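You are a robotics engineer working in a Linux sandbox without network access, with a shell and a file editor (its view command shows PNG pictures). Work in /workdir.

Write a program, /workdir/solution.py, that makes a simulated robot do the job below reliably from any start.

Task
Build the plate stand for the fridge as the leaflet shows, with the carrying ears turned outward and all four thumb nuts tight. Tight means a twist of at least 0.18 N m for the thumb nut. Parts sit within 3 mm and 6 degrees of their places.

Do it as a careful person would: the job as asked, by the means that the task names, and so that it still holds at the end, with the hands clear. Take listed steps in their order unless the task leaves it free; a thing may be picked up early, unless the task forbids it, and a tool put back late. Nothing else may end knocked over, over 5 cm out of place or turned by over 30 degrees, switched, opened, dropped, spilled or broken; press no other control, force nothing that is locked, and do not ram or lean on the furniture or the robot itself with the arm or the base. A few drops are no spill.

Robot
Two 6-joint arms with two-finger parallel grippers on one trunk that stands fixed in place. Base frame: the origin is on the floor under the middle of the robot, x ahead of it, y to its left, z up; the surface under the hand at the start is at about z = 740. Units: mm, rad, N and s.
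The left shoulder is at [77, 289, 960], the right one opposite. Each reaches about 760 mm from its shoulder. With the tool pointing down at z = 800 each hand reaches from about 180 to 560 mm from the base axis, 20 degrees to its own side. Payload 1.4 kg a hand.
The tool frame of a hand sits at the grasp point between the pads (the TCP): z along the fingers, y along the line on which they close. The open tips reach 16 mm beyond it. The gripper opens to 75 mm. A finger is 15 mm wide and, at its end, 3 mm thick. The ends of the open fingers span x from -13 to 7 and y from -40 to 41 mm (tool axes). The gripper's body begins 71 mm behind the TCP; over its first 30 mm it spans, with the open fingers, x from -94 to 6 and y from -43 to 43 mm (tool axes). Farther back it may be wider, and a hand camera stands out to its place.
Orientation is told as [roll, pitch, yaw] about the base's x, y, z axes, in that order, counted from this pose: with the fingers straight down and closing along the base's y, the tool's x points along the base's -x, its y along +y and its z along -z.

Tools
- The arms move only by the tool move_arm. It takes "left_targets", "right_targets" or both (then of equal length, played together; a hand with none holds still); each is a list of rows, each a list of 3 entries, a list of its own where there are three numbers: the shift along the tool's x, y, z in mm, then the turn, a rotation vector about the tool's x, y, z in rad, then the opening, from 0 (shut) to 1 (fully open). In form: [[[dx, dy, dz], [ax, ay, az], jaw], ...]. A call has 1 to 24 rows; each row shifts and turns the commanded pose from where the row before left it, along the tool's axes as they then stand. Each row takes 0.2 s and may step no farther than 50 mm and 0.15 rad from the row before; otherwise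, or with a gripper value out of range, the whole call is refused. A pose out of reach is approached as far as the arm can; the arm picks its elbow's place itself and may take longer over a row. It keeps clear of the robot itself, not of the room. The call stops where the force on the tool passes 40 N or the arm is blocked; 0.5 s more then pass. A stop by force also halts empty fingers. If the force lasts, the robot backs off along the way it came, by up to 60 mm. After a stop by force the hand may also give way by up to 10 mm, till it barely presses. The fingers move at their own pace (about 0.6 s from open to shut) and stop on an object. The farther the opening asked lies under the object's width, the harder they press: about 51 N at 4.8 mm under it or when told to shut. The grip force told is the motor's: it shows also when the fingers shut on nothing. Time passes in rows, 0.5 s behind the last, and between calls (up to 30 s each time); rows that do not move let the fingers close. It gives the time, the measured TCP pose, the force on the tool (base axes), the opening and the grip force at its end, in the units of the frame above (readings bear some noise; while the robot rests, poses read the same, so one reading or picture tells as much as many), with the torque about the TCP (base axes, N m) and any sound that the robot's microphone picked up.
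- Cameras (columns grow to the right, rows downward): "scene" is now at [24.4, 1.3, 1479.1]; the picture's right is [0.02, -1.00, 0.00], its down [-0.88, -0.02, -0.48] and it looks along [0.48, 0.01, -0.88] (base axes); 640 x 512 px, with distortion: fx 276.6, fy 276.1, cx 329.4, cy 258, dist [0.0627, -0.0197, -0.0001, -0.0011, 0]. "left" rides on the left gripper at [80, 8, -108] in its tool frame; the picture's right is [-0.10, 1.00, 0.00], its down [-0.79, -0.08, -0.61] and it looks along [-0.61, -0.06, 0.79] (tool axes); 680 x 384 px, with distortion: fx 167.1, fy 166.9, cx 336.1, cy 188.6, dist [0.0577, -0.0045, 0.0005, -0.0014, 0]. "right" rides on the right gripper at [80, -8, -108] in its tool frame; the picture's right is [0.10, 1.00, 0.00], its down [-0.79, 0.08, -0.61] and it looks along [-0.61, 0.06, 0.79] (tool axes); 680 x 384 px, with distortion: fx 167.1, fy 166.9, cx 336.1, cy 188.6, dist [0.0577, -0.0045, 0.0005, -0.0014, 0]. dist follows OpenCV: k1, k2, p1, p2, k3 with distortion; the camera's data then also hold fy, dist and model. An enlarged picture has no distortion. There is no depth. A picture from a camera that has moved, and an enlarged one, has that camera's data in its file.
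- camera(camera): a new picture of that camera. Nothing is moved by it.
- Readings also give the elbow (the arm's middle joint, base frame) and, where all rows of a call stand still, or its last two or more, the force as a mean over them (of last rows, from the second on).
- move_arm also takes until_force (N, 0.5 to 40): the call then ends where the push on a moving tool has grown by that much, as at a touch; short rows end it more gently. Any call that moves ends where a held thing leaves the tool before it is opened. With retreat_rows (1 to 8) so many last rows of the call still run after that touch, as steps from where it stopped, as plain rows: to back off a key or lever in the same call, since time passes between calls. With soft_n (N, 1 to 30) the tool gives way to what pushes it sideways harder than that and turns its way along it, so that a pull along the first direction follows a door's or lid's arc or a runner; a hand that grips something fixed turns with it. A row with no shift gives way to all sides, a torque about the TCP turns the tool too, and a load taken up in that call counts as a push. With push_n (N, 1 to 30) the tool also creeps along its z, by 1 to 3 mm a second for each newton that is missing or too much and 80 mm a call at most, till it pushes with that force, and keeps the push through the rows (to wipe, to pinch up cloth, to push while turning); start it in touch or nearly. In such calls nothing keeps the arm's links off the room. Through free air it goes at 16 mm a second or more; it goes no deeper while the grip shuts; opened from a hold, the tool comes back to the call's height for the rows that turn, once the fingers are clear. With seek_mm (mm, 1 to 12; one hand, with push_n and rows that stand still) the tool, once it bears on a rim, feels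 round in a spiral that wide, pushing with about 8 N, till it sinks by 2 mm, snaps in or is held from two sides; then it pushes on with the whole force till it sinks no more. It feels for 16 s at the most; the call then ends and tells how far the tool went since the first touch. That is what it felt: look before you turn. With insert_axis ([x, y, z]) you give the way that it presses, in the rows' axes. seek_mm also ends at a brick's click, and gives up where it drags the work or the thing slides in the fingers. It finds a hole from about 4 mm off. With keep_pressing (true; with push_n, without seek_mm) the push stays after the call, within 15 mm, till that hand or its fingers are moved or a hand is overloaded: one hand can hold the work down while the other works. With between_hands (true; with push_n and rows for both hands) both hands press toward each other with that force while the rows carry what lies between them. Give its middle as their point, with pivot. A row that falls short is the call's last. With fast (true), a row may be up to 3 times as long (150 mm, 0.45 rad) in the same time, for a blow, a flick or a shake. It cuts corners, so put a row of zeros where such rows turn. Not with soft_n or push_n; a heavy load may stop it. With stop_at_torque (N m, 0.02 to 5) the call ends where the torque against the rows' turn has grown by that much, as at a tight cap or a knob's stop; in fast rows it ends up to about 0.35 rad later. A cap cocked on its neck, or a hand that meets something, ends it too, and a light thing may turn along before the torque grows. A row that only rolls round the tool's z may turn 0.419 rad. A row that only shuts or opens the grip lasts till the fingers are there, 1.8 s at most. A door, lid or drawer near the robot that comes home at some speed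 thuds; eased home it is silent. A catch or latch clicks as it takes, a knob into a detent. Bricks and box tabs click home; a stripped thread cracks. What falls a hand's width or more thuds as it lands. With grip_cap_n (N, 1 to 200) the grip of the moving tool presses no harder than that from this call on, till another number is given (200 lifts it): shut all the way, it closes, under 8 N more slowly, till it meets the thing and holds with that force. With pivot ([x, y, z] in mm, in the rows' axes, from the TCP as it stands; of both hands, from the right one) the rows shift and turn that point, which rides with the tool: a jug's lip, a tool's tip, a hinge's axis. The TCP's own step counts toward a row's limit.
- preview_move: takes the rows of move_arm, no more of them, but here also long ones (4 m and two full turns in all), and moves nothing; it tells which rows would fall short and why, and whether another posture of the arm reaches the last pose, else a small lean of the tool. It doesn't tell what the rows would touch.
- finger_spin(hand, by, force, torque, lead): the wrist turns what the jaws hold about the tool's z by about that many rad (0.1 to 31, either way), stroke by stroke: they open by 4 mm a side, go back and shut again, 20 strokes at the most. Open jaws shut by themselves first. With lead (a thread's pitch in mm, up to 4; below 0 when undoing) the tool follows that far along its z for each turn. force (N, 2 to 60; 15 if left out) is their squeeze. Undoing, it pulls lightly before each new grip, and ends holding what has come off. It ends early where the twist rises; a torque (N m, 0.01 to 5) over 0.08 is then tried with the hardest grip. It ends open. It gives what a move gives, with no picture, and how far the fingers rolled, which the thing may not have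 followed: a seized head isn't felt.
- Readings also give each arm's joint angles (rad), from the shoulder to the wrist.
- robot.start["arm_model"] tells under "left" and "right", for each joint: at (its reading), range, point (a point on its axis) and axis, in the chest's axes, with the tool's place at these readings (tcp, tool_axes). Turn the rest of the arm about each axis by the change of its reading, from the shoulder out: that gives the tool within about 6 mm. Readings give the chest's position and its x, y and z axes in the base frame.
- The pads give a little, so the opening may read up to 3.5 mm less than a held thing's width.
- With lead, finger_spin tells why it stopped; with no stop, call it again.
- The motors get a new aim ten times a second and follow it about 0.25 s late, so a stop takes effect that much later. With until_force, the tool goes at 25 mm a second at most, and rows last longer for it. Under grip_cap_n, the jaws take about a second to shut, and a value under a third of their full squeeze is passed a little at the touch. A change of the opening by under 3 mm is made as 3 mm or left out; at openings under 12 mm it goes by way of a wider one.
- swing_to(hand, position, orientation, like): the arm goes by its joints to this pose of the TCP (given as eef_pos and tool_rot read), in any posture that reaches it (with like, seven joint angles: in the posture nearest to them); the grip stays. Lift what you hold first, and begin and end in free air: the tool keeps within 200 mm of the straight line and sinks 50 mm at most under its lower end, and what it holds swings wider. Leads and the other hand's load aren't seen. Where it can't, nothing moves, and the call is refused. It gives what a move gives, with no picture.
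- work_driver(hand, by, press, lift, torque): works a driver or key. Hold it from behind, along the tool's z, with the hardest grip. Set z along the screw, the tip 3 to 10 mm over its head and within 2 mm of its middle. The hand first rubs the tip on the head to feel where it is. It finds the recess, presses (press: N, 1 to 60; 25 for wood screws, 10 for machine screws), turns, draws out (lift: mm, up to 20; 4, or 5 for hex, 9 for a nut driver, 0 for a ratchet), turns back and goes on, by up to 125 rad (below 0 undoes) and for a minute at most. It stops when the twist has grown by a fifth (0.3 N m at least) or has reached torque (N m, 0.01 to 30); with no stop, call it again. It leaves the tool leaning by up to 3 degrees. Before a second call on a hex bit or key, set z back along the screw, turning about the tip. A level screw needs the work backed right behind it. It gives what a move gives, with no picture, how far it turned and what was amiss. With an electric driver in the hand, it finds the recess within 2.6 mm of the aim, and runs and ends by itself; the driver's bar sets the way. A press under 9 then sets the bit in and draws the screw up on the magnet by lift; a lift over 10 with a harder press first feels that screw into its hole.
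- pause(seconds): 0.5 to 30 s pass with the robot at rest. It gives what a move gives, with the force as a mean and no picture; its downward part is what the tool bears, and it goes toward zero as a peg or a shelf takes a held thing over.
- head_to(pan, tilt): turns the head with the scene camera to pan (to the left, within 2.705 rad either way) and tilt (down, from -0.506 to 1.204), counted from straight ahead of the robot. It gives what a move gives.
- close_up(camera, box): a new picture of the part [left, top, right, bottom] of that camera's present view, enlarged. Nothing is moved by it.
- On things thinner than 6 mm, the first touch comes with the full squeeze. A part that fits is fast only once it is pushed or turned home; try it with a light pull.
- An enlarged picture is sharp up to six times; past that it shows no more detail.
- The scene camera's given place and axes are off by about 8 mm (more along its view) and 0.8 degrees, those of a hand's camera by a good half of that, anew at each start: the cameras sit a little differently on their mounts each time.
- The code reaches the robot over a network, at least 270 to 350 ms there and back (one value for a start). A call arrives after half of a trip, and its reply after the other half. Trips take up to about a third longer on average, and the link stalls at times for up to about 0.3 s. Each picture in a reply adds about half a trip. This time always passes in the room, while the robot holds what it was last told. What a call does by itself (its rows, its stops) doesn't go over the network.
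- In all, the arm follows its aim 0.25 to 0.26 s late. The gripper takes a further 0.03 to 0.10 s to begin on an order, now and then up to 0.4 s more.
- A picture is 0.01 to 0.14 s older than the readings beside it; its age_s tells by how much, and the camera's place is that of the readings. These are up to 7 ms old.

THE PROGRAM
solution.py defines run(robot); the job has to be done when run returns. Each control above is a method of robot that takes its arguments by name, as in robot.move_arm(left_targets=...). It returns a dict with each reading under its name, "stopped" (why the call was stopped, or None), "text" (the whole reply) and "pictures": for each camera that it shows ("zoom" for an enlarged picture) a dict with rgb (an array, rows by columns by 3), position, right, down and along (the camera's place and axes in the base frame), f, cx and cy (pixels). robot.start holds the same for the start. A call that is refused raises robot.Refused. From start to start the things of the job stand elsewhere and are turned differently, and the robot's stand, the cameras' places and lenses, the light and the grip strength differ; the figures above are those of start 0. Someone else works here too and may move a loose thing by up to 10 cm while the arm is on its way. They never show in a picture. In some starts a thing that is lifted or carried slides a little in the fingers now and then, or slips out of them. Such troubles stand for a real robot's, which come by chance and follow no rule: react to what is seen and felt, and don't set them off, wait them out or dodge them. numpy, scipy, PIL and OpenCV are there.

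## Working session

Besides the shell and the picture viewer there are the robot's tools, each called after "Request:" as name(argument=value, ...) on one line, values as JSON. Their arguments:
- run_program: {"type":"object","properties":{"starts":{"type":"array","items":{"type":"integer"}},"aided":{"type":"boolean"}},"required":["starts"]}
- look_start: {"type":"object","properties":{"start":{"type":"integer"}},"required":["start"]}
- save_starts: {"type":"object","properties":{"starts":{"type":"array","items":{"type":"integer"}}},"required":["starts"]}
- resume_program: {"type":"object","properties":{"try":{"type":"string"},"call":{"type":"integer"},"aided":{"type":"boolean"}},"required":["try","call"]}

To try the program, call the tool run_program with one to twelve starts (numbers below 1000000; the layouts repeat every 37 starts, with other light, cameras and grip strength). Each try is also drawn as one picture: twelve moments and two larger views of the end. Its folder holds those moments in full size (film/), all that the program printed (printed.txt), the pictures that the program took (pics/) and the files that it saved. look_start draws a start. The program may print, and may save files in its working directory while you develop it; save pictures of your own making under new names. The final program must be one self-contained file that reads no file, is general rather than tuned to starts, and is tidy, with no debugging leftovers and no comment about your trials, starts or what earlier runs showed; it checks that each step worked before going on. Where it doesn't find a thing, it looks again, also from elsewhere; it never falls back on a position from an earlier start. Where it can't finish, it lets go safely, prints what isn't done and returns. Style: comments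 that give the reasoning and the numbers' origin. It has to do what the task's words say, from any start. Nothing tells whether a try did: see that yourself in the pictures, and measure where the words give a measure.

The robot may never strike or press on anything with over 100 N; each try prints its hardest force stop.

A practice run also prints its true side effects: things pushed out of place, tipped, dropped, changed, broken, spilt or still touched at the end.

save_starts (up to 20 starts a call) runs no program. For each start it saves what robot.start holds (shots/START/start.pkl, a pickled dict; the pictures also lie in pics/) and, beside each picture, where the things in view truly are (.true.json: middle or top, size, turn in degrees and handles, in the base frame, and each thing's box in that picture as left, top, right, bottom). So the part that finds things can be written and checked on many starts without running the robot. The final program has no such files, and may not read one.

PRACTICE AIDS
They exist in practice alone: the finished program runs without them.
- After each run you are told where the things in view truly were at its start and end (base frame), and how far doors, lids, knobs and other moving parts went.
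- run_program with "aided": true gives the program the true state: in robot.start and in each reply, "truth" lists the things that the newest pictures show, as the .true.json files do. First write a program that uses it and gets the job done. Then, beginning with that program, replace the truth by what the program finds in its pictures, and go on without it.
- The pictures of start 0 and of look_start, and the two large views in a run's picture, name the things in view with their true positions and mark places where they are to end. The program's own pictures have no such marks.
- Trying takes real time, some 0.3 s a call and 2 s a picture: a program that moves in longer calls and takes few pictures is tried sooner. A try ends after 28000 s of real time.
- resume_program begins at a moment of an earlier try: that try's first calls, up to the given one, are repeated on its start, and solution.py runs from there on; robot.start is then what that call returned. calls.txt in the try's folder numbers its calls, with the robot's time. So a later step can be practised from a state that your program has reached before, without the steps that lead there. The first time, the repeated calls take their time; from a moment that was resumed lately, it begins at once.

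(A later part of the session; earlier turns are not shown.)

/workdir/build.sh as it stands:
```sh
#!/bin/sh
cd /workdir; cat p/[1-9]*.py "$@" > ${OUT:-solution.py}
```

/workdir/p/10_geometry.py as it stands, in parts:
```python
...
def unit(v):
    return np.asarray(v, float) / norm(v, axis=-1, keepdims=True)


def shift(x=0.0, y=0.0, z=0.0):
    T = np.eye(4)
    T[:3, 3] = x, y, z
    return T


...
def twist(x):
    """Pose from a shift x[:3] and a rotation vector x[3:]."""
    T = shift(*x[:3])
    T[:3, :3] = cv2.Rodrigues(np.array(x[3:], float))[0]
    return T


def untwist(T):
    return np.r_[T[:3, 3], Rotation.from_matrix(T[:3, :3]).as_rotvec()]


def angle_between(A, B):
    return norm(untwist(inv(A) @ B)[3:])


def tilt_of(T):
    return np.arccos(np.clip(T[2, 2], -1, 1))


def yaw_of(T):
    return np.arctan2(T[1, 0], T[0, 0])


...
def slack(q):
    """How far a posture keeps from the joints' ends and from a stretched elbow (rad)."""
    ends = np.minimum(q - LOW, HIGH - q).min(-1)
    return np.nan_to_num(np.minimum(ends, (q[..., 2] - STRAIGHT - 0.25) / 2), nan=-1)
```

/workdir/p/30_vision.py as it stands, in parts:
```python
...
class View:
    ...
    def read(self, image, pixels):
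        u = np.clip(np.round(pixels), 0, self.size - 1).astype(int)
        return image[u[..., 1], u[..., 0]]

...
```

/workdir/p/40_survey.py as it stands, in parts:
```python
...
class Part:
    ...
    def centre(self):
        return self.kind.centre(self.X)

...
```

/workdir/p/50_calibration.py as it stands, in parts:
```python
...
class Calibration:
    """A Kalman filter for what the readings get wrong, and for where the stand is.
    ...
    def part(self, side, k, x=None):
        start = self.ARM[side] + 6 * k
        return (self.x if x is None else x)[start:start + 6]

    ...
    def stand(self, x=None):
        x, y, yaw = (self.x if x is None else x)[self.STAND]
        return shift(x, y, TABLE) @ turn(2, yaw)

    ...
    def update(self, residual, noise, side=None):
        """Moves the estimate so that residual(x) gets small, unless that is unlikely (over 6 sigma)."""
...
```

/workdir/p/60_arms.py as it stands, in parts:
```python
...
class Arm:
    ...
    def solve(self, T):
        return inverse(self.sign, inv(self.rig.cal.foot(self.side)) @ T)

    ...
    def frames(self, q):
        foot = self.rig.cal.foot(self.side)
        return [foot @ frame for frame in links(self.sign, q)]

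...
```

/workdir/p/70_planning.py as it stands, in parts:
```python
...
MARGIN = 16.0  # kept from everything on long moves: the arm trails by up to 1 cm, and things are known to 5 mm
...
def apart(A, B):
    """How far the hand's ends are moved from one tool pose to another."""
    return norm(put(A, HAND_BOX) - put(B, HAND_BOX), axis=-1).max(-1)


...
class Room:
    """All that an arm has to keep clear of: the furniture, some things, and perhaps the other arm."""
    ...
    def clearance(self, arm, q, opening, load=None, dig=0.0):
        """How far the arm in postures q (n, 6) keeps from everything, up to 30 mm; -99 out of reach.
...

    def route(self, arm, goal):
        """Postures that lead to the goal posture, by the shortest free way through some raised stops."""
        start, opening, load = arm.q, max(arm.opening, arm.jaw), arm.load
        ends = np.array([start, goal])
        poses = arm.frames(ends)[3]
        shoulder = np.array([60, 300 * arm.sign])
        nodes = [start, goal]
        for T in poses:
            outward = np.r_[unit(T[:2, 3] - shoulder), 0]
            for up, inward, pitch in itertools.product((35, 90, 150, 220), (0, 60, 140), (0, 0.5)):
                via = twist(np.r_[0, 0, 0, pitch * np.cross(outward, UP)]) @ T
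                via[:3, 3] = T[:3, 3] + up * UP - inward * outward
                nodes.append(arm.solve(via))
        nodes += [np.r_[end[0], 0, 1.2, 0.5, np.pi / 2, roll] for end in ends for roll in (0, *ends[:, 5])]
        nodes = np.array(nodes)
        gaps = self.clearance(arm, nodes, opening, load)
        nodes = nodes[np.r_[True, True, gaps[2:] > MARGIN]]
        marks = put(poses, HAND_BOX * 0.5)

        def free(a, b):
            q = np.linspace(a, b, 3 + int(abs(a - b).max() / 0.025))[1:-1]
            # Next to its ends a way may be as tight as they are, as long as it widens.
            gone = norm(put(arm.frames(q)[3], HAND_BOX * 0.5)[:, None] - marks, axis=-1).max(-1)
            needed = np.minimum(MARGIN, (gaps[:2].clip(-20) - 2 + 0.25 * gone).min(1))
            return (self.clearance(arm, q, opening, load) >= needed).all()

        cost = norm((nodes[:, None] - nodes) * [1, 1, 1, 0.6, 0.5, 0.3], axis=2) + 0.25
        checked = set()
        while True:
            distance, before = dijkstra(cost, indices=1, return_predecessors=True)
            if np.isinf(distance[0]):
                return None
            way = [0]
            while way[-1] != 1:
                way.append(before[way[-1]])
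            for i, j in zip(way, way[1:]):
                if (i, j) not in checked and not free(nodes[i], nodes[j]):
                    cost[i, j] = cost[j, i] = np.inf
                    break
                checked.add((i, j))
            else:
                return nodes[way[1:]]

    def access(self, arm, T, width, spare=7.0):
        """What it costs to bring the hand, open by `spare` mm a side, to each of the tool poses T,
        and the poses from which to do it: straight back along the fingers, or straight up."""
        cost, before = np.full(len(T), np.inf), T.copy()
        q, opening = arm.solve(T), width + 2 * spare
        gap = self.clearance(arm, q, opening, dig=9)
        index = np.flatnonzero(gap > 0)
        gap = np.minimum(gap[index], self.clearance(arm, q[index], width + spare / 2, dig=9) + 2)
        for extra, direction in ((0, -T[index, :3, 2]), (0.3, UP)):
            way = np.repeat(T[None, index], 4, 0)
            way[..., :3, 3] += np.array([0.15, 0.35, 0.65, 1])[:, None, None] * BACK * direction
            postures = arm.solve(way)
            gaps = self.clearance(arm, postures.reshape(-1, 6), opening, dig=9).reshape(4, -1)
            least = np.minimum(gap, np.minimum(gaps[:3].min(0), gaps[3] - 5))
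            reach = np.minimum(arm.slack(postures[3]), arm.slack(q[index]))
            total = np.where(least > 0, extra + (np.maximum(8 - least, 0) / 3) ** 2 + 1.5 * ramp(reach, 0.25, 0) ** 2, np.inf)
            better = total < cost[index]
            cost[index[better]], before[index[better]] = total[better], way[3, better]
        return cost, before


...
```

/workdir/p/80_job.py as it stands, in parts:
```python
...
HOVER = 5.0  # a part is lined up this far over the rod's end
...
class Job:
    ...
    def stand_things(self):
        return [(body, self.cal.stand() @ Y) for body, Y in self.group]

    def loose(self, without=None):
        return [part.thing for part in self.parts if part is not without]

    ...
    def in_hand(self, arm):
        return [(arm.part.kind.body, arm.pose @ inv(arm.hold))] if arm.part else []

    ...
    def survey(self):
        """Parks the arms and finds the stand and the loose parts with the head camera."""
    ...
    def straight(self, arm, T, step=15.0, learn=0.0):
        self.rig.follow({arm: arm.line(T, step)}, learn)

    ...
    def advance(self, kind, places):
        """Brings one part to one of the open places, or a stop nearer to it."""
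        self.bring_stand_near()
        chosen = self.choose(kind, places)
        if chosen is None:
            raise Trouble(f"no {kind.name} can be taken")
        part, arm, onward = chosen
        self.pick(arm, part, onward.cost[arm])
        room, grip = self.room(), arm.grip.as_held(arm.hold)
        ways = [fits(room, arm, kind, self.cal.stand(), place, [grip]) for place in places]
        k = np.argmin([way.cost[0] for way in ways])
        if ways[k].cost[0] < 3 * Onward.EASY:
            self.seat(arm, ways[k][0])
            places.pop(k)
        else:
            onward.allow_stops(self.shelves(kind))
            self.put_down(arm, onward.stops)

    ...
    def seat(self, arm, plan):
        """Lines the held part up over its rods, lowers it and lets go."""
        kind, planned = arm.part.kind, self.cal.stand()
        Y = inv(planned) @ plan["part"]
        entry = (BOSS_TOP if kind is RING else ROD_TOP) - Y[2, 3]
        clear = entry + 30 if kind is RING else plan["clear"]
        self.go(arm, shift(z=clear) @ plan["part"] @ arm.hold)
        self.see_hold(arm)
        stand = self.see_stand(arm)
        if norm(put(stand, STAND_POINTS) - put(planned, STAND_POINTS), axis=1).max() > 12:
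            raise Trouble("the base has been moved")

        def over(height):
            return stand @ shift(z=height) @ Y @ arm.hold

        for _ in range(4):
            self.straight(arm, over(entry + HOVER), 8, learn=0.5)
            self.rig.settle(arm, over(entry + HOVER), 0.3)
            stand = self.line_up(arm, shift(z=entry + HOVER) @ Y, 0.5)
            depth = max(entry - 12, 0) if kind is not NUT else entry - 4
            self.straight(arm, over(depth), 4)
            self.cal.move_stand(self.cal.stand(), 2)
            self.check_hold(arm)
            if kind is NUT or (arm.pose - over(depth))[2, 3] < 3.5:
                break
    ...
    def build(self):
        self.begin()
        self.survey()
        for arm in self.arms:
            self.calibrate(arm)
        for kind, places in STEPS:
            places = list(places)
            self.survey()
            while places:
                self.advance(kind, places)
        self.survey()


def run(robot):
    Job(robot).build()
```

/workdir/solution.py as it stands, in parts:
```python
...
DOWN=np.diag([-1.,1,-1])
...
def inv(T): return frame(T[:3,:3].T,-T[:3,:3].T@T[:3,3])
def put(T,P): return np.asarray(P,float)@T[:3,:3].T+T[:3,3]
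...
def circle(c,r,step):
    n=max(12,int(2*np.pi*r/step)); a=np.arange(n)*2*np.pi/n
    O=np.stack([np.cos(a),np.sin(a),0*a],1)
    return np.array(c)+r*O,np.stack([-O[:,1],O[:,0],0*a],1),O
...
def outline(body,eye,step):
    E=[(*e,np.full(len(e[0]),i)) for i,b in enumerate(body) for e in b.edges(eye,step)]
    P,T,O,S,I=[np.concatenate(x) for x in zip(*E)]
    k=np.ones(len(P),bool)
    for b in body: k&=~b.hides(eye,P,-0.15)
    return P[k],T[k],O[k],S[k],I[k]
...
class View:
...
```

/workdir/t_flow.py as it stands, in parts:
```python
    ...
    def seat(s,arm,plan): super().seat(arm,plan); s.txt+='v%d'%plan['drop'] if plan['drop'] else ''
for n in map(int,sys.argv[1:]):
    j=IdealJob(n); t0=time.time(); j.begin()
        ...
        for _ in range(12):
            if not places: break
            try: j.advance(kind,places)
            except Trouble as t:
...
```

```bash
cd /workdir; cat > /tmp/a.py <<'E'
import sys,traceback
src=open('/workdir/t_flow.py').read()
a,b=src.split("for n in map(int,sys.argv[1:]):")
exec(a)
_route=Room.route
def route(s,arm,goal):
    r=_route(s,arm,goal)
    if r is None:
        ends=np.array([arm.q,goal]); o=max(arm.opening,arm.jaw)
        print('NOWAY',[f.name for f in traceback.extract_stack()[-6:-1]],arm.side,arm.part and arm.part.kind.name,'gaps',s.clearance(arm,ends,o,arm.load),s.clearance(arm,ends,o),'slack',arm.slack(ends),'q',ends.ravel(),arm.frames(ends)[3][:,:3,3].ravel())
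    return r
Room.route=route
exec("for n in map(int,sys.argv[1:]):"+b.replace(",j.txt",""))
E
export OMP_NUM_THREADS=1; (python3 /tmp/a.py 0 1 2 > tmp/a.txt 2>&1 & python3 /tmp/a.py 3 4 19 > tmp/b.txt 2>&1; wait); cat tmp/a.txt tmp/b.txt
```

```text
NOWAY ['pick', 'pick', 'go', 'park', 'travel'] right None gaps [ 9.6 30. ] [ 9.6 30. ] slack [0.28 0.66] q [ 0.71  0.36  2.07  0.12  0.32 -0.95 -0.4  -0.56  1.81  0.79  1.48 -0.04] [ 259.35   62.47  914.33  330.   -400.   1170.  ]
0 t60 rows2808
NOWAY ['advance', 'put_down', 'put_down', 'go', 'travel'] left ear gaps [ 5.77 21.14] [ 5.77 21.14] slack [0.55 0.49] q [ 0.54  0.22  2.5  -0.15  1.45 -0.32  0.37  0.87  1.46  0.51  0.93 -1.1 ] [337.78 126.6  793.42 490.    57.79 777.89]
NOWAY ['advance', 'put_down', 'put_down', 'go', 'travel'] right thumb nut gaps [12.06 20.5 ] [12.06 25.6 ] slack [0.53 0.22] q [-0.23  0.23  2.47  0.33  0.88 -1.53  0.96  1.17  0.93  0.31  1.87  0.32] [ 331.84 -289.17  791.13  454.49  196.82  789.86]
1 t50 rows2350
NOWAY ['advance', 'seat', 'seat', 'go', 'travel'] right ring gaps [20.34  9.07] [20.34  9.07] slack [0.35 0.57] q [ 0.4  -0.1   2.71  0.43  1.34 -1.16  1.07  0.64  1.63  0.71  1.36 -0.9 ] [ 224.23 -233.54  796.33  259.79   65.09  813.89]
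NOWAY ['advance', 'pick', 'pick', 'go', 'travel'] left None gaps [30.    8.33] [30.    8.33] slack [0.16 0.33] q [ 0.27  0.18  1.58  1.38  1.57  0.17  0.09  0.74  1.55  1.21  1.61 -0.09] [323.59 219.29 992.   355.54 283.84 828.29]
NOWAY ['advance', 'pick', 'pick', 'go', 'travel'] left None gaps [30.   16.38] [30.   16.38] slack [0.66 0.33] q [-0.4  -0.56  1.81  0.79  1.48 -0.04  0.94  0.94  1.15  0.53  1.85  0.6 ] [ 330.    400.   1170.    410.04 -144.78  822.24]
2 t40 rows2321
NOWAY ['advance', 'seat', 'seat', 'go', 'travel'] right ring gaps [21.45  8.77] [21.45  8.77] slack [0.8  0.51] q [ 0.03  0.32  2.25  0.57  1.58  0.03  0.9   0.28  2.21  0.65  1.57 -1.55] [ 302.47 -293.67  795.76  274.   -102.9   814.2 ]
NOWAY ['advance', 'pick', 'pick', 'go', 'travel'] right None gaps [12.1  17.42] [12.1  17.42] slack [0.44 0.19] q [ 0.83  0.22  2.15  0.75  2.01 -1.62  0.13  1.09  0.88  0.99  2.45  1.36] [ 341.33 -155.52  878.07  600.14 -331.81  829.44]
NOWAY ['advance', 'put_down', 'put_down', 'go', 'travel'] right thumb nut gaps [12.01 20.5 ] [12.01 25.6 ] slack [0.46 0.5 ] q [-0.1   0.14  2.59  0.19  0.93 -1.38  0.55  0.87  1.5   0.29  0.93 -0.85] [ 316.87 -261.72  791.37  460.     33.64  781.86]
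3 t52 rows2562
NOWAY ['advance', 'seat', 'seat', 'go', 'travel'] right ring gaps [24.87  8.77] [30.    8.77] slack [0.82 0.51] q [-0.41  0.4   2.13  0.61  1.57 -0.41  0.9   0.28  2.21  0.65  1.57 -1.55] [ 301.17 -425.    795.97  274.   -102.9   814.2 ]
NOWAY ['advance', 'pick', 'pick', 'go', 'travel'] right None gaps [30.   10.86] [30.   10.86] slack [0.15 0.68] q [0.36 0.21 1.55 1.39 1.57 0.27 0.12 0.07 2.37 0.75 1.72 0.91] [ 321.33 -189.51  992.    259.   -266.36  833.17]
4 t47 rows2475
NOWAY ['advance', 'pick', 'pick', 'go', 'travel'] left None gaps [30.  11.2] [30.  11.2] slack [0.43 0.62] q [ 0.24  0.02  1.75  1.11  1.56 -0.06 -0.    0.29  2.26  0.91  1.61  0.06] [349.69 229.92 989.48 223.06 304.67 828.58]
NOWAY ['advance', 'pick', 'pick', 'go', 'travel'] left None gaps [30.   11.94] [30.   11.94] slack [0.66 0.36] q [-0.4  -0.56  1.81  0.79  1.48 -0.04  1.    0.85  1.22  0.72  1.9   0.68] [ 330.    400.   1170.    362.28 -115.04  833.6 ]
19 t39 rows2293
```

```bash
cd /workdir; python3 - <<'E'
s=open('p/70_planning.py').read()
a=s.index('    def route(self, arm, goal):'); b=s.index('    def access(self')
s=s[:a]+'''    def route(self, arm, goal):
        """Postures that lead to the goal posture, by the shortest free way through some raised stops."""
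        opening, load = max(arm.opening, arm.jaw), arm.load
        ends = np.array([arm.q, goal])
        poses = arm.frames(ends)[3]
        nodes = list(ends)
        for T in poses:
            outward = np.r_[unit(T[:2, 3] - (60, 300 * arm.sign)), 0]
            for up, inward, pitch in itertools.product((30, 65, 105, 150, 200, 260), (0, 60, 140, -60), (0, 0.5)):
                via = twist(np.r_[0, 0, 0, pitch * np.cross(outward, UP)]) @ T
                via[:3, 3] = T[:3, 3] + up * UP - inward * outward
                nodes.append(arm.solve(via))
            nodes += [arm.solve(T @ shift(z=-back)) for back in (30, 70)]
        nodes = np.array(nodes + [np.r_[end[0], 0, 1.2, 0.5, np.pi / 2, roll] for end in ends for roll in (0, *ends[:, 5])])
        gaps = self.clearance(arm, ends, opening, load)

        def free(q, margin, widening):
            # Next to its ends a way may be as tight as they are.
            gone = apart(arm.frames(np.nan_to_num(q))[3][:, None], poses)
            needed = np.minimum(margin, (gaps.clip(-20) - 2.5 + widening * gone).min(1))
            return self.clearance(arm, q, opening, load) >= needed

        for room_to_spare in ((MARGIN, 0.2), (MARGIN, 0.06), (0.6 * MARGIN, 0.02)):
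            stops = np.vstack([ends, nodes[2:][free(nodes[2:], *room_to_spare)]])
            cost = norm((stops[:, None] - stops) * [1, 1, 1, 0.6, 0.5, 0.3], axis=2) + 0.25
            checked = set()
            for _ in range(150):
                distance, before = dijkstra(cost, indices=1, return_predecessors=True)
                if np.isinf(distance[0]):
                    break
                way = [0]
                while way[-1] != 1:
                    way.append(before[way[-1]])
                # The legs at the ends are the likeliest to be blocked.
                for i, j in sorted(set(zip(way, way[1:])) - checked, key=min):
                    leg = np.linspace(stops[i], stops[j], 3 + int(abs(stops[i] - stops[j]).max() / 0.025))[1:-1]
                    if not free(leg, *room_to_spare).all():
                        cost[i, j] = cost[j, i] = np.inf
                        break
                    checked.add((i, j))
                else:
                    return stops[way[1:]]
        return None

'''+s[b:]
open('p/70_planning.py','w').write(s)
E
export OMP_NUM_THREADS=1; (python3 /tmp/a.py 0 1 2 10 14 > tmp/a.txt 2>&1 & python3 /tmp/a.py 3 4 19 16 18 > tmp/b.txt 2>&1; wait); cat tmp/a.txt tmp/b.txt
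```

```text
0 t63 rows3175
NOWAY ['advance', 'seat', 'seat', 'go', 'travel'] right ring gaps [24.87  8.77] [30.    8.77] slack [0.76 0.39] q [-0.13  0.48  2.    0.66  1.58 -0.13  0.77  0.25  2.25  0.64  1.57 -1.67] [ 352.28 -344.2   795.87  294.   -132.9   814.2 ]
1 t66 rows2887
NOWAY ['advance', 'pick', 'pick', 'go', 'travel'] left None gaps [30.    8.33] [30.    8.33] slack [0.16 0.33] q [ 0.27  0.18  1.58  1.38  1.57  0.17  0.09  0.74  1.55  1.21  1.61 -0.09] [323.59 219.29 992.   355.54 283.84 828.29]
2 t55 rows2771
10 t60 rows2917
14 t90 rows2852
NOWAY ['advance', 'seat', 'seat', 'go', 'travel'] right ring gaps [21.45  8.77] [21.45  8.77] slack [0.8  0.51] q [ 0.03  0.32  2.25  0.57  1.58  0.03  0.9   0.28  2.21  0.65  1.57 -1.55] [ 302.47 -293.67  795.76  274.   -102.9   814.2 ]
3 t63 rows3075
4 t60 rows2994
NOWAY ['advance', 'pick', 'pick', 'go', 'travel'] left None gaps [30.  11.2] [30.  11.2] slack [0.43 0.62] q [ 0.24  0.02  1.75  1.11  1.56 -0.06 -0.    0.29  2.26  0.91  1.61  0.06] [349.69 229.92 989.48 223.06 304.67 828.58]
19 t77 rows3396
16 t90 rows3554
NOWAY ['advance', 'put_down', 'put_down', 'go', 'travel'] left ear gaps [ 2.3  19.68] [ 2.3  19.68] slack [0.62 0.26] q [ 0.16  0.35  2.44  0.65  1.79 -0.62  0.22  0.94  1.37  0.75  1.23  1.8 ] [218.46 337.15 789.39 510.   103.08 779.46]
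18 t90 rows3254
```

```bash
cd /workdir; sed -i 's/(0.6 \* MARGIN, 0.02))/(0.6 * MARGIN, 0))/' p/70_planning.py; python3 - <<'E'
s=open('p/80_job.py').read()
s=s.replace('''        clear = entry + 30 if kind is RING else plan["clear"]
''','''        clear = plan["clear"]
''')
s=s.replace('''self.straight(arm, over(entry + HOVER), 8, learn=0.5)''','''self.straight(arm, over(entry + HOVER), 12, learn=0.5)''')
open('p/80_job.py','w').write(s)
E
export OMP_NUM_THREADS=1; (timeout 570 python3 t_flow.py 1 2 3 5 6 7 8 9 > tmp/a.txt 2>&1 & timeout 570 python3 t_flow.py 11 12 13 15 17 18 19 > tmp/b.txt 2>&1; wait); cat tmp/a.txt tmp/b.txt
```

```text
1 t55 rows3000  vp29 vp41 riR0 shR25v12 shR50v36 shR50v36 !!no short sleeve can be taken [] baL11x20 baL42x0>(500,-100,740) baR11x19 loR15 loR15 loR27 loR27 baL25x0 baL25lx0 eaL14 eaL40>(480,40,740) eaR28 thR0 thR45>(460,200,748) thL0 thR45>(340,-320,748) thR0 !!no thumb nut can be taken [(([ 667., -401.,  753.]), 89)]
2 t47 rows2776  vp42 vp29 riR14 shR25v12 shR59 shR50v36 !!no short sleeve can be taken [(([ 716., -125.,  769.]), 1)] baL0x0 baL0x0 loR15 loR14 loR40 loL50 baL0x0 baL11lx0 eaL0 !!the left hand has no free way [(([330., 289., 761.]), 0)] thR0 thR0 thL0 thR45>(460,0,740) thL0
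3 t49 rows3148  vp36 vp40 riR0 shR25v12 shR24v12 shR50v36 shR40v60 baL12x20 baL25x54 loR14 loR14 loR28 loR27 baL11x-54 baL25lx0 eaL14 eaL19>(480,0,740) eaR14 thR0 thR0 thR14>(460,40,740) thL0 thR45>(460,40,740) thL0
5 t66 rows3240  vp41 vp41 riR0 shR24v12 shR25v12 shR25v12 shR59v12 baL11x19 baL11x19 loR14 loR14 loR27 loR27 baL11x0 baL11lx0 eaL14 eaL39>(500,-100,740) eaR0 thR0 thR0 thR29>(480,60,740) thL0 thR29>(480,60,740) thL0
6 t44 rows2894  vp42 vp27 riL0 shR25v12 shR49v36 shR60v12 shL59 baL0x0 baL0x0 loR14 loR15 loR59 loL50 baL0x0 baL11x0 eaL14 !!no ear can be taken [(([251., 386., 757.]), 167)] thL0 thR0 thR0 thR45>(300,-120,748) thL0
7 t59 rows3072  vp30 vp39 riR0 shR25v12 shR25v12 !!no short sleeve can be taken [(([ 704., -422.,  769.]), 1)] baL25x54 baL25x0>(500,-40,740) baR0x0 loR14 loR27 loR25 loR27 baL24x0 baL25lx0 eaL14 eaL27>(520,0,740) eaR27 thR0 thR29>(540,-240,740) thR0 thR0 thR44>(316,-93,913) thR0>(260,120,740) thL0
8 t69 rows3052  vp43 vp41 riR0 shR25v12 shR24v12 shR50v36 shR59 baL0x0 baL11x20 loR14 loR14 loR39 loR39 baL11x0 baL11x0 eaL0 !!no ear can be taken [(([308., 244., 763.]), 9)] thR14>(480,0,740) thL0 thR0 thR29>(400,-180,748) thR0 thR29 !!the right hand has no free way []
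9 t47 rows2658  vp41 vp42 riR0 shR25v12 shR25v12 shR59 shR59v12 baL11x20 baL11x20 loR14 loR14 loR27 loR27 baL11x0 baL25x0 eaL19>(340,280,748) eaL0 !!no ear can be taken [(([259., 141., 759.]), 8)] thR0 thR0 thL58>(265,-31,913) thL0 !!no thumb nut can be taken [(([ 357., -203.,  758.]), 41)]
11 t49 rows3178  vp38 vp36 riL14 shR25v12 shR25v12 shR59 shL59 baL0x0 baL0x0 loR14 loR14 loL40 loR50 baL0x0 baL11x0 eaL14 eaL0>(500,200,740) eaL0 thL0 thR0 thR0 thL45>(440,400,748) thL0
12 t49 rows3212  vp43 vp37 eaL0>(480,180,740) riR0 shR25v12 shR24v12 shL59 shR59v12 baL0x0 baL12x19 loR14 loR14 loR27 loR40 baL11x0 !!no bar can be taken [(([600., 460., 746.]), 179)] eaL0 eaL27 thR0 thR0 thR14>(480,0,740) thL0 thR45>(480,0,740) thL0
13 t45 rows2849  vp42 vp33 riR14 shR25v12 shR25v12 shR50v36 shL59 baL0x0 baL11x20 loR14 loR14 loR39 loR49 baL25x0 !!no bar can be taken [(([708., 446., 745.]), 0)] eaL0 !!no ear can be taken [(([379., 224., 754.]), 6)] thR0 thR0 thL45>(300,260,740) thL0 thR45>(500,120,740) thL0
15 t58 rows2702  vp34 vp37 riR15 shR25v12 shR24v12 shR59 shR59v12 baL0x0 baL0x0 loR15 loR15 loR40 loL39 baL0x0 baL12x0 eaL14 eaL19>(520,100,740) eaL14 thL0 thR0 thR0 !!no thumb nut can be taken []
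17 t54 rows3142  vp44 vp38 riR15 shR25v12 shR25v12 shR40v60 !!no short sleeve can be taken [] baL0x0 baL12x20 loR14 loR15 loR40 loR50 baL11x0 baL11x0 eaL14 eaL14>(500,220,740) eaL14 thR0 thR0 thR45>(500,140,740) thL0 thR45>(500,140,740) thL0
18 t76 rows3261  vp43 vp33 riR15 shR25v12 shL25v12 shR25v12 shR59 baL0x0 baL12x20 loR14 loR14 loL40 loR49 baL11x0 baL11x0 eaL0 eaL19 !!the left hand has no free way [] thR0 thL0 thR14>(480,0,740) thL0 thL29>(480,0,740) thR0
19 t72 rows3396  vp32 vp31 riL14 shR24v12 shL25v12 shR25v12 shR59v12 baL0x0 baL0x0 loR14 loR14 loR49 loL27 baL0x0 baL11x0 eaL14 !!the left hand has no free way [(([208., 304., 757.]), 3)] thL0 thL29>(460,-20,740) thR0 thR45>(300,-140,748) thL0 thR44>(373,86,913) thL14>(460,-20,740) thR0
```

```bash
cd /workdir; cat > devrun.py <<'E'


# ======================= development wrapper
import os, pickle, time, traceback, glob
np.set_printoptions(precision=2, suppress=True, linewidth=200)
LOG = open("log.txt", "a", buffering=1)
os.makedirs("ov", exist_ok=True); os.makedirs("st", exist_ok=True)
DEV = dict(calls=0, pics=0, view=None, t=0, truth=[], depth=0, fits=[])
def log(*a): print(f"[{DEV['calls']} t{DEV['t']:.0f}]" + " " * DEV["depth"], *a, file=LOG)
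class Spy:
    def __init__(s, r): s.r = r; s.start = r.start; s.Refused = r.Refused
    def __getattr__(s, n):
        def f(**k):
            DEV["calls"] += 1
            try: r = getattr(s.r, n)(**k)
            except s.Refused as e: log("REFUSED", n, e); raise
            DEV["t"] = r.get("time", DEV["t"])
            if r.get("truth"): DEV["truth"] = r["truth"]
            if n == "close_up": DEV["pics"] += 1
            if r.get("stopped") or n in ("finger_spin",) or "sound" in r or "seek_mm" in k: log("TEXT", n, re.sub(r"(left|right)_(joint|elbow|tool_rot).*\n|chest.*\n|head pan.*", "", r["text"]).replace("\n", " | ")[:900])
            return r
        return f
_vi = View.__init__
def _view_init(s, *a, **k): _vi(s, *a, **k); DEV["view"] = s; DEV["fits"] = []
View.__init__ = _view_init
_vf = View.fit
def _view_fit(s, *a, **k): f = _vf(s, *a, **k); DEV["fits"].append(f.good); return f
View.fit = _view_fit
def overlay(name, things, others=()):
    v = DEV["view"]; im = v.rgb[..., ::-1].copy()
    for t in things:
        for u in v.outline([t], [o for o in [*things, *others] if o is not t], gap=4)[1]: cv2.circle(im, tuple(np.round(u).astype(int)), 0, (0, 0, 255), -1)
    cv2.imwrite(f"ov/{DEV['calls']:04d}_{name}.jpg", im, [1, 92])
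TN = {"base": "plate stand base", "ring": "plate ring", "bar": "plate bar", "ear": "carrying ear"}
def vs_truth(kind, X):
    c = put(X, (0, 0, 96)) if kind is STAND else kind.centre(X)
    T = [t for t in DEV["truth"] if t["name"] == TN.get(kind.name, kind.name)]
    if not T: return ""
    t = min(T, key=lambda t: norm(c - t["centre"]))
    return f"err {c - t['centre']} tilt {t.get('tilt')} dyaw {(np.degrees(yaw_of(X)) - t['yaw'] + 45) % 90 - 45:.1f}"
def wrap(cls, name, after=None, before=None):
    f = getattr(cls, name)
    def g(s, *a, **k):
        if before: before(s, *a, **k)
        DEV["depth"] += 1
        try: r = f(s, *a, **k)
        except Trouble as e:
            if not hasattr(e, "told"):
                e.told = 1; log("TROUBLE in", name, e, np.array(DEV["fits"][-6:]))
                if name.startswith("see"): overlay("bad_" + name, [])
            raise
        finally: DEV["depth"] -= 1
        if after:
            try: after(s, r, *a, **k)
            except Exception: log("devfail", traceback.format_exc())
        return r
    setattr(cls, name, g)
def x6(T): x = untwist(T); return np.r_[x[:3], np.degrees(x[3:])]
def force(arm): return np.array(arm.rig.state[arm.side + "_contact_force"])
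def a_stand(s, r, arm, view=None):
    log("stand", arm.side, np.array(DEV["fits"][-3:]), "local", x6(inv(s.cal.stand()) @ r), vs_truth(STAND, r))
    overlay("stand", [(b, r @ Y) for b, Y in s.group] + s.in_hand(arm))
    if arm.part:
        X = inv(r) @ arm.pose @ inv(arm.hold); h = put(X, arm.part.kind.holes)
        rods = np.array(RODS + [(0, 0)]); log("  holes off", np.array([p[:2] - rods[norm(rods - p[:2], axis=1).argmin()] for p in h]).ravel(), "z", h[:, 2], "tilt %.1f" % np.degrees(min(tilt_of(X), np.pi - tilt_of(X))), vs_truth(arm.part.kind, r @ X))
wrap(Job, "see_stand", a_stand)
def a_hold(s, r, arm):
    log("hold", arm.side, "%.1f" % arm.opening, np.array(DEV["fits"]), "vs grip", x6(inv(arm.grip.held) @ arm.hold), vs_truth(arm.part.kind, arm.pose @ inv(arm.hold))); overlay("hold", s.in_hand(arm))
wrap(Job, "see_hold", a_hold)
def b_part(s, arm, part): DEV["was"] = part.centre
def a_part(s, r, arm, part):
    log("part", part.kind.name, part.centre, "moved", part.centre - DEV["was"], "tilt %.0f" % np.degrees(tilt_of(part.X)), "%.2f" % max(DEV["fits"][-4:]), vs_truth(part.kind, part.X)); overlay("part", s.loose())
wrap(Job, "see_part", a_part, b_part)
def a_survey(s, r, *a):
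    log("survey", s.cal.stand()[:2, 3], "%.0f" % np.degrees(yaw_of(s.cal.stand())), vs_truth(STAND, s.cal.stand()), [(p.kind.name[:2], *map(int, p.centre), int(np.degrees(tilt_of(p.X))), round(p.good, 2)) for p in s.parts]); overlay("survey", s.stand_things() + s.loose())
wrap(Job, "survey", a_survey)
def a_settle(s, r, arm, T, mm, tries=4): log("settle", mm, x6(inv(T) @ arm.pose), "moves", DEV["calls"] - DEV["c0"], "F", force(arm))
wrap(Rig, "settle", a_settle, lambda *a, **k: DEV.update(c0=DEV["calls"]))
wrap(Job, "straight", lambda s, r, arm, T, *a, **k: log("straight", T[:3, 3], "off", (arm.pose - T)[:3, 3], "%.1f deg" % np.degrees(angle_between(T, arm.pose)), "F", force(arm)))
wrap(Job, "travel", lambda s, r, arm, T, *a, **k: log("travel", arm.side, T[:3, 3], "off", (arm.pose - T)[:3, 3]))
wrap(Job, "calibrate", lambda s, r, arm: log("cal", arm.side, (s.cal.x[Calibration.ARM[arm.side]:][:18].reshape(3, 6) * [1, 1, 1, 57, 57, 57]).ravel()))
for n in ("carry_stand", "seat", "put_down", "set_aside", "screw", "let_go", "recover", "hunt", "hand_over"):
    if hasattr(Job, n): wrap(Job, n, None, lambda s, *a, n=n, **k: log(n.upper()))
wrap(Job, "pick", lambda s, r, arm, *a: log("picked pitch %.0f" % np.degrees(tilt_of(arm.hold @ DOWN))), lambda s, arm, part, *a: log("PICK", arm.side, part.kind.name, part.centre))
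KINDS = {k.name: k for k in [STAND, *KIT]}
class P(pickle.Pickler):
    def persistent_id(s, o):
        if isinstance(o, Kind): return o.name
        if isinstance(o, Spy): return "robot"
        if isinstance(o, type) and o.__name__ in globals() and o.__module__ == Job.__module__: return "class " + o.__name__
def save_state(s, *a, **k):
    log("STATE saved; cpu %.0f" % time.process_time()); P(open(f"st/{DEV['calls']}.pkl", "wb")).dump(s)
wrap(Job, "advance", None, save_state)
RESUME = None
def run(robot):
    spy = Spy(robot)
    try:
        if RESUME:
            class U(pickle.Unpickler):
                def persistent_load(s, i): return spy if i == "robot" else globals()[i[6:]] if i.startswith("class ") else KINDS[i]
            job = U(open(RESUME, "rb")).load(); DEV["calls"] = int(os.path.basename(RESUME)[:-4]); job.assemble()
        else:
            Job(spy).build()
    except Exception:
        log(traceback.format_exc()); print(traceback.format_exc()[-600:])
    log("END cpu %.0f" % time.process_time(), DEV["pics"], "pics")
E
python3 - <<'E'
s=open('p/80_job.py').read()
a=s.index("        for kind, places in STEPS:\n            places = list"); b=s.index("def run(robot)")
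s=s[:a]+'''        self.assemble()

    def open_places(self, kind, places):
        """Those of a step's places that are still empty."""
        return [place for place in places
                if not any(k is kind and norm(kind.centre(Y) - kind.centre(place)) < 5 for k, Y in self.seated)]

    def assemble(self):
        for kind, places in STEPS:
            if self.open_places(kind, places) and kind in (RING, BAR, NUT):
                self.survey()
            while self.open_places(kind, places):
                self.advance(kind, self.open_places(kind, places))
        self.survey()


'''+s[b:]
s=s.replace("            places.pop(k)\n","")
open('p/80_job.py','w').write(s)
s=open('t_flow.py').read()
s=s.replace("            if not places: break\n","            places=j.open_places(kind,places)\n            if not places: break\n")
open('t_flow.py','w').write(s)
E
./build.sh devrun.py; python3 -m py_compile solution.py
```

```text
(no output)
```

Request:
run_program(starts=[0,3,5,10], aided=true)

```text
start 0: the program ran to its end; ended at 34 s after 10 calls; force stops 0; side effects: none; picture: runs/009_start0/film.png
truly, at the start (base frame, mm): plate stand base middle [407.0, -39.0, 836.0], turned -90.0 degrees; plate ring middle [320.0, -292.0, 755.0], turned -95.0 degrees; plate bar middle [404.0, 295.0, 762.0], turned -84.0 degrees; plate bar middle [458.0, 301.0, 762.0], turned -84.0 degrees; plate bar middle [512.0, 306.0, 762.0], turned -84.0 degrees; plate bar middle [635.0, 358.0, 754.0], turned 70.0 degrees; carrying ear middle [302.0, 352.0, 764.0], turned -120.0 degrees; carrying ear middle [309.0, 187.0, 764.0], turned -62.0 degrees; short sleeve middle [610.0, -200.0, 769.0], turned 52.0 degrees; long sleeve middle [535.0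, -253.0, 787.0], turned -93.0 degrees; short sleeve middle [521.0, -180.0, 748.0], turned -5.0 degrees; long sleeve middle [532.0, -307.0, 787.0], turned -93.0 degrees; short sleeve middle [645.0, -364.0, 769.0], turned -12.0 degrees; long sleeve middle [529.0, -361.0, 787.0], turned -93.0 degrees; short sleeve middle [489.0, -418.0, 777.0], turned 34.0 degrees; long sleeve middle [526.0, -415.0, 787.0], turned -93.0 degrees
truly, at the end (base frame, mm): plate stand base middle [407.0, -39.0, 836.0], turned -90.0 degrees; plate ring middle [320.0, -292.0, 755.0], turned -95.0 degrees; plate bar middle [404.0, 295.0, 762.0], turned -84.0 degrees; plate bar middle [458.0, 301.0, 762.0], turned -84.0 degrees; plate bar middle [512.0, 306.0, 762.0], turned -84.0 degrees; plate bar middle [635.0, 358.0, 754.0], turned 70.0 degrees; carrying ear middle [302.0, 352.0, 764.0], turned -120.0 degrees; carrying ear middle [309.0, 187.0, 764.0], turned -62.0 degrees; short sleeve middle [610.0, -200.0, 769.0], turned 52.0 degrees; long sleeve middle [535.0, -253.0, 787.0], turned -93.0 degrees; short sleeve middle [521.0, -180.0, 748.0], turned -5.0 degrees; long sleeve middle [532.0, -307.0, 787.0], turned -93.0 degrees; short sleeve middle [645.0, -364.0, 769.0], turned -12.0 degrees; long sleeve middle [529.0, -361.0, 787.0], turned -93.0 degrees; short sleeve middle [489.0, -418.0, 777.0], turned 34.0 degrees; long sleeve middle [526.0, -415.0, 787.0], turned -93.0 degrees
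~~~~~~~~^^
  File "solution.py", line 1954, in build
    self.calibrate(arm)
    ~~~~~~~~~~~~~~^^^^^
  File "solution.py", line 2018, in g
    try: r = f(s, *a, **k)
             ~^^^^^^^^^^^^
  File "solution.py", line 1733, in calibrate
    self.see_stand(arm, self.rig.hand_view(arm, pictures[-1]))
    ~~~~~~~~~~~~~~^^^^^^^^^^^^^^^^^^^^^^^^^^^^^^^^^^^^^^^^^^^^
  File "solution.py", line 2018, in g
    try: r = f(s, *a, **k)
             ~^^^^^^^^^^^^
  File "solution.py", line 1640, in see_stand
    raise Trouble("the base isn't where it was")
<run_path>.Trouble: the base isn't where it was

start 3: the program ran to its end; ended at 203 s after 85 calls; force stops 0; side effects: none; picture: runs/009_start3/film.png
truly, at the start (base frame, mm): plate stand base middle [437.0, -23.0, 836.0], turned 155.0 degrees; plate ring middle [305.0, -350.0, 755.0], turned -90.0 degrees; plate bar middle [353.0, 266.0, 762.0], turned -90.0 degrees; plate bar middle [407.0, 266.0, 762.0], turned -90.0 degrees; plate bar middle [611.0, 343.0, 746.0], turned 78.0 degrees; plate bar middle [515.0, 266.0, 762.0], turned -90.0 degrees; carrying ear middle [265.0, 348.0, 761.0], turned 3.0 degrees; carrying ear middle [256.0, 248.0, 762.0], turned 107.0 degrees; short sleeve middle [561.0, -185.0, 769.0], turned 65.0 degrees; long sleeve middle [535.0, -249.0, 787.0], turned -90.0 degrees; short sleeve middle [609.0, -294.0, 769.0], turned 133.0 degrees; long sleeve middle [535.0, -303.0, 787.0], turned -90.0 degrees; short sleeve middle [495.0, -396.0, 777.0], turned 121.0 degrees; long sleeve middle [535.0, -357.0, 787.0], turned -90.0 degrees; short sleeve middle [618.0, -386.0, 769.0], turned -101.0 degrees; long sleeve middle [535.0, -411.0, 787.0], turned -90.0 degrees
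truly, at the end (base frame, mm): plate stand base middle [306.0, -62.0, 836.0], turned 95.0 degrees; plate ring middle [307.0, -61.0, 765.0], turned 38.0 degrees; plate bar middle [353.0, 266.0, 762.0], turned -90.0 degrees; plate bar middle [407.0, 266.0, 762.0], turned -90.0 degrees; plate bar middle [611.0, 343.0, 746.0], turned 78.0 degrees; plate bar middle [515.0, 266.0, 762.0], turned -90.0 degrees; carrying ear middle [265.0, 348.0, 761.0], turned 3.0 degrees; carrying ear middle [256.0, 248.0, 762.0], turned 107.0 degrees; short sleeve middle [561.0, -185.0, 769.0], turned 65.0 degrees; long sleeve middle [535.0, -249.0, 787.0], turned -90.0 degrees; short sleeve middle [609.0, -294.0, 769.0], turned 133.0 degrees; long sleeve middle [535.0, -303.0, 787.0], turned -90.0 degrees; short sleeve middle [495.0, -396.0, 777.0], turned 121.0 degrees; long sleeve middle [535.0, -357.0, 787.0], turned -90.0 degrees; short sleeve middle [618.0, -386.0, 769.0], turned -101.0 degrees; long sleeve middle [535.0, -411.0, 787.0], turned -90.0 degrees
          ~^^^^^^^^^^^^
  File "solution.py", line 1882, in advance
    self.pick(arm, part, onward.cost[arm])
    ~~~~~~~~~^^^^^^^^^^^^^^^^^^^^^^^^^^^^^
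  File "solution.py", line 2018, in g
    try: r = f(s, *a, **k)
             ~^^^^^^^^^^^^
  File "solution.py", line 1815, in pick
    self.see_part(arm, part)
    ~~~~~~~~~~~~~^^^^^^^^^^^
  File "solution.py", line 2018, in g
    try: r = f(s, *a, **k)
             ~^^^^^^^^^^^^
  File "solution.py", line 1663, in see_part
    raise Trouble(f"the {part.kind.name} isn't where it was")
<run_path>.Trouble: the short sleeve isn't where it was

start 5: the program ran to its end; ended at 27 s after 10 calls; force stops 0; side effects: none; picture: runs/009_start5/film.png
truly, at the start (base frame, mm): plate stand base middle [371.0, -28.0, 836.0], turned -6.0 degrees; plate ring middle [258.0, -422.0, 755.0], turned -44.0 degrees; plate bar middle [321.0, 298.0, 762.0], turned -89.0 degrees; plate bar middle [375.0, 299.0, 762.0], turned -89.0 degrees; plate bar middle [429.0, 300.0, 762.0], turned -89.0 degrees; plate bar middle [522.0, 287.0, 746.0], turned -88.0 degrees; carrying ear middle [234.0, 369.0, 764.0], turned -89.0 degrees; carrying ear middle [236.0, 225.0, 764.0], turned -89.0 degrees; short sleeve middle [530.0, -167.0, 769.0], turned 21.0 degrees; long sleeve middle [480.0, -255.0, 787.0], turned -89.0 degrees; short sleeve middle [478.0, -170.0, 769.0], turned 156.0 degrees; long sleeve middle [481.0, -309.0, 787.0], turned -89.0 degrees; short sleeve middle [636.0, -358.0, 769.0], turned 66.0 degrees; long sleeve middle [482.0, -363.0, 787.0], turned -89.0 degrees; short sleeve middle [571.0, -408.0, 769.0], turned 0.0 degrees; long sleeve middle [483.0, -417.0, 787.0], turned -89.0 degrees
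truly, at the end (base frame, mm): plate stand base middle [371.0, -28.0, 836.0], turned -6.0 degrees; plate ring middle [258.0, -422.0, 755.0], turned -44.0 degrees; plate bar middle [321.0, 298.0, 762.0], turned -89.0 degrees; plate bar middle [375.0, 299.0, 762.0], turned -89.0 degrees; plate bar middle [429.0, 300.0, 762.0], turned -89.0 degrees; plate bar middle [522.0, 287.0, 746.0], turned -88.0 degrees; carrying ear middle [234.0, 369.0, 764.0], turned -89.0 degrees; carrying ear middle [236.0, 225.0, 764.0], turned -89.0 degrees; short sleeve middle [530.0, -167.0, 769.0], turned 21.0 degrees; long sleeve middle [480.0, -255.0, 787.0], turned -89.0 degrees; short sleeve middle [478.0, -170.0, 769.0], turned 156.0 degrees; long sleeve middle [481.0, -309.0, 787.0], turned -89.0 degrees; short sleeve middle [636.0, -358.0, 769.0], turned 66.0 degrees; long sleeve middle [482.0, -363.0, 787.0], turned -89.0 degrees; short sleeve middle [571.0, -408.0, 769.0], turned 0.0 degrees; long sleeve middle [483.0, -417.0, 787.0], turned -89.0 degrees
~~~~~~~~^^
  File "solution.py", line 1954, in build
    self.calibrate(arm)
    ~~~~~~~~~~~~~~^^^^^
  File "solution.py", line 2018, in g
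    try: r = f(s, *a, **k)
             ~^^^^^^^^^^^^
  File "solution.py", line 1733, in calibrate
    self.see_stand(arm, self.rig.hand_view(arm, pictures[-1]))
    ~~~~~~~~~~~~~~^^^^^^^^^^^^^^^^^^^^^^^^^^^^^^^^^^^^^^^^^^^^
  File "solution.py", line 2018, in g
    try: r = f(s, *a, **k)
             ~^^^^^^^^^^^^
  File "solution.py", line 1640, in see_stand
    raise Trouble("the base isn't where it was")
<run_path>.Trouble: the base isn't where it was

start 10: the program ran to its end; ended at 52 s after 19 calls; force stops 0; side effects: none; picture: runs/009_start10/film.png
truly, at the start (base frame, mm): plate stand base middle [426.0, -54.0, 836.0], turned 16.0 degrees; plate ring middle [295.0, -389.0, 755.0], turned 86.0 degrees; plate bar middle [378.0, 299.0, 762.0], turned -93.0 degrees; plate bar middle [432.0, 296.0, 762.0], turned -93.0 degrees; plate bar middle [486.0, 294.0, 762.0], turned -93.0 degrees; plate bar middle [566.0, 276.0, 757.0], turned -83.0 degrees; carrying ear middle [296.0, 376.0, 764.0], turned -93.0 degrees; carrying ear middle [288.0, 232.0, 764.0], turned -93.0 degrees; short sleeve middle [665.0, -281.0, 769.0], turned 180.0 degrees; long sleeve middle [535.0, -249.0, 787.0], turned -90.0 degrees; short sleeve middle [571.0, -196.0, 769.0], turned -57.0 degrees; long sleeve middle [535.0, -303.0, 787.0], turned -90.0 degrees; short sleeve middle [672.0, -411.0, 769.0], turned -51.0 degrees; long sleeve middle [535.0, -357.0, 787.0], turned -90.0 degrees; short sleeve middle [498.0, -354.0, 777.0], turned -124.0 degrees; long sleeve middle [535.0, -411.0, 787.0], turned -90.0 degrees
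truly, at the end (base frame, mm): plate stand base middle [426.0, -54.0, 836.0], turned 16.0 degrees; plate ring middle [295.0, -389.0, 755.0], turned 86.0 degrees; plate bar middle [378.0, 299.0, 762.0], turned -93.0 degrees; plate bar middle [432.0, 296.0, 762.0], turned -93.0 degrees; plate bar middle [486.0, 294.0, 762.0], turned -93.0 degrees; plate bar middle [566.0, 276.0, 757.0], turned -83.0 degrees; carrying ear middle [296.0, 376.0, 764.0], turned -93.0 degrees; carrying ear middle [288.0, 232.0, 764.0], turned -93.0 degrees; short sleeve middle [665.0, -281.0, 769.0], turned 180.0 degrees; long sleeve middle [535.0, -249.0, 787.0], turned -90.0 degrees; short sleeve middle [571.0, -196.0, 769.0], turned -57.0 degrees; long sleeve middle [535.0, -303.0, 787.0], turned -90.0 degrees; short sleeve middle [672.0, -411.0, 769.0], turned -51.0 degrees; long sleeve middle [535.0, -357.0, 787.0], turned -90.0 degrees; short sleeve middle [498.0, -354.0, 777.0], turned -124.0 degrees; long sleeve middle [535.0, -411.0, 787.0], turned -90.0 degrees
~~~~~~~~^^
  File "solution.py", line 1954, in build
    self.calibrate(arm)
    ~~~~~~~~~~~~~~^^^^^
  File "solution.py", line 2018, in g
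    try: r = f(s, *a, **k)
             ~^^^^^^^^^^^^
  File "solution.py", line 1733, in calibrate
    self.see_stand(arm, self.rig.hand_view(arm, pictures[-1]))
    ~~~~~~~~~~~~~~^^^^^^^^^^^^^^^^^^^^^^^^^^^^^^^^^^^^^^^^^^^^
  File "solution.py", line 2018, in g
    try: r = f(s, *a, **k)
             ~^^^^^^^^^^^^
  File "solution.py", line 1640, in see_stand
    raise Trouble("the base isn't where it was")
<run_path>.Trouble: the base isn't where it was
```

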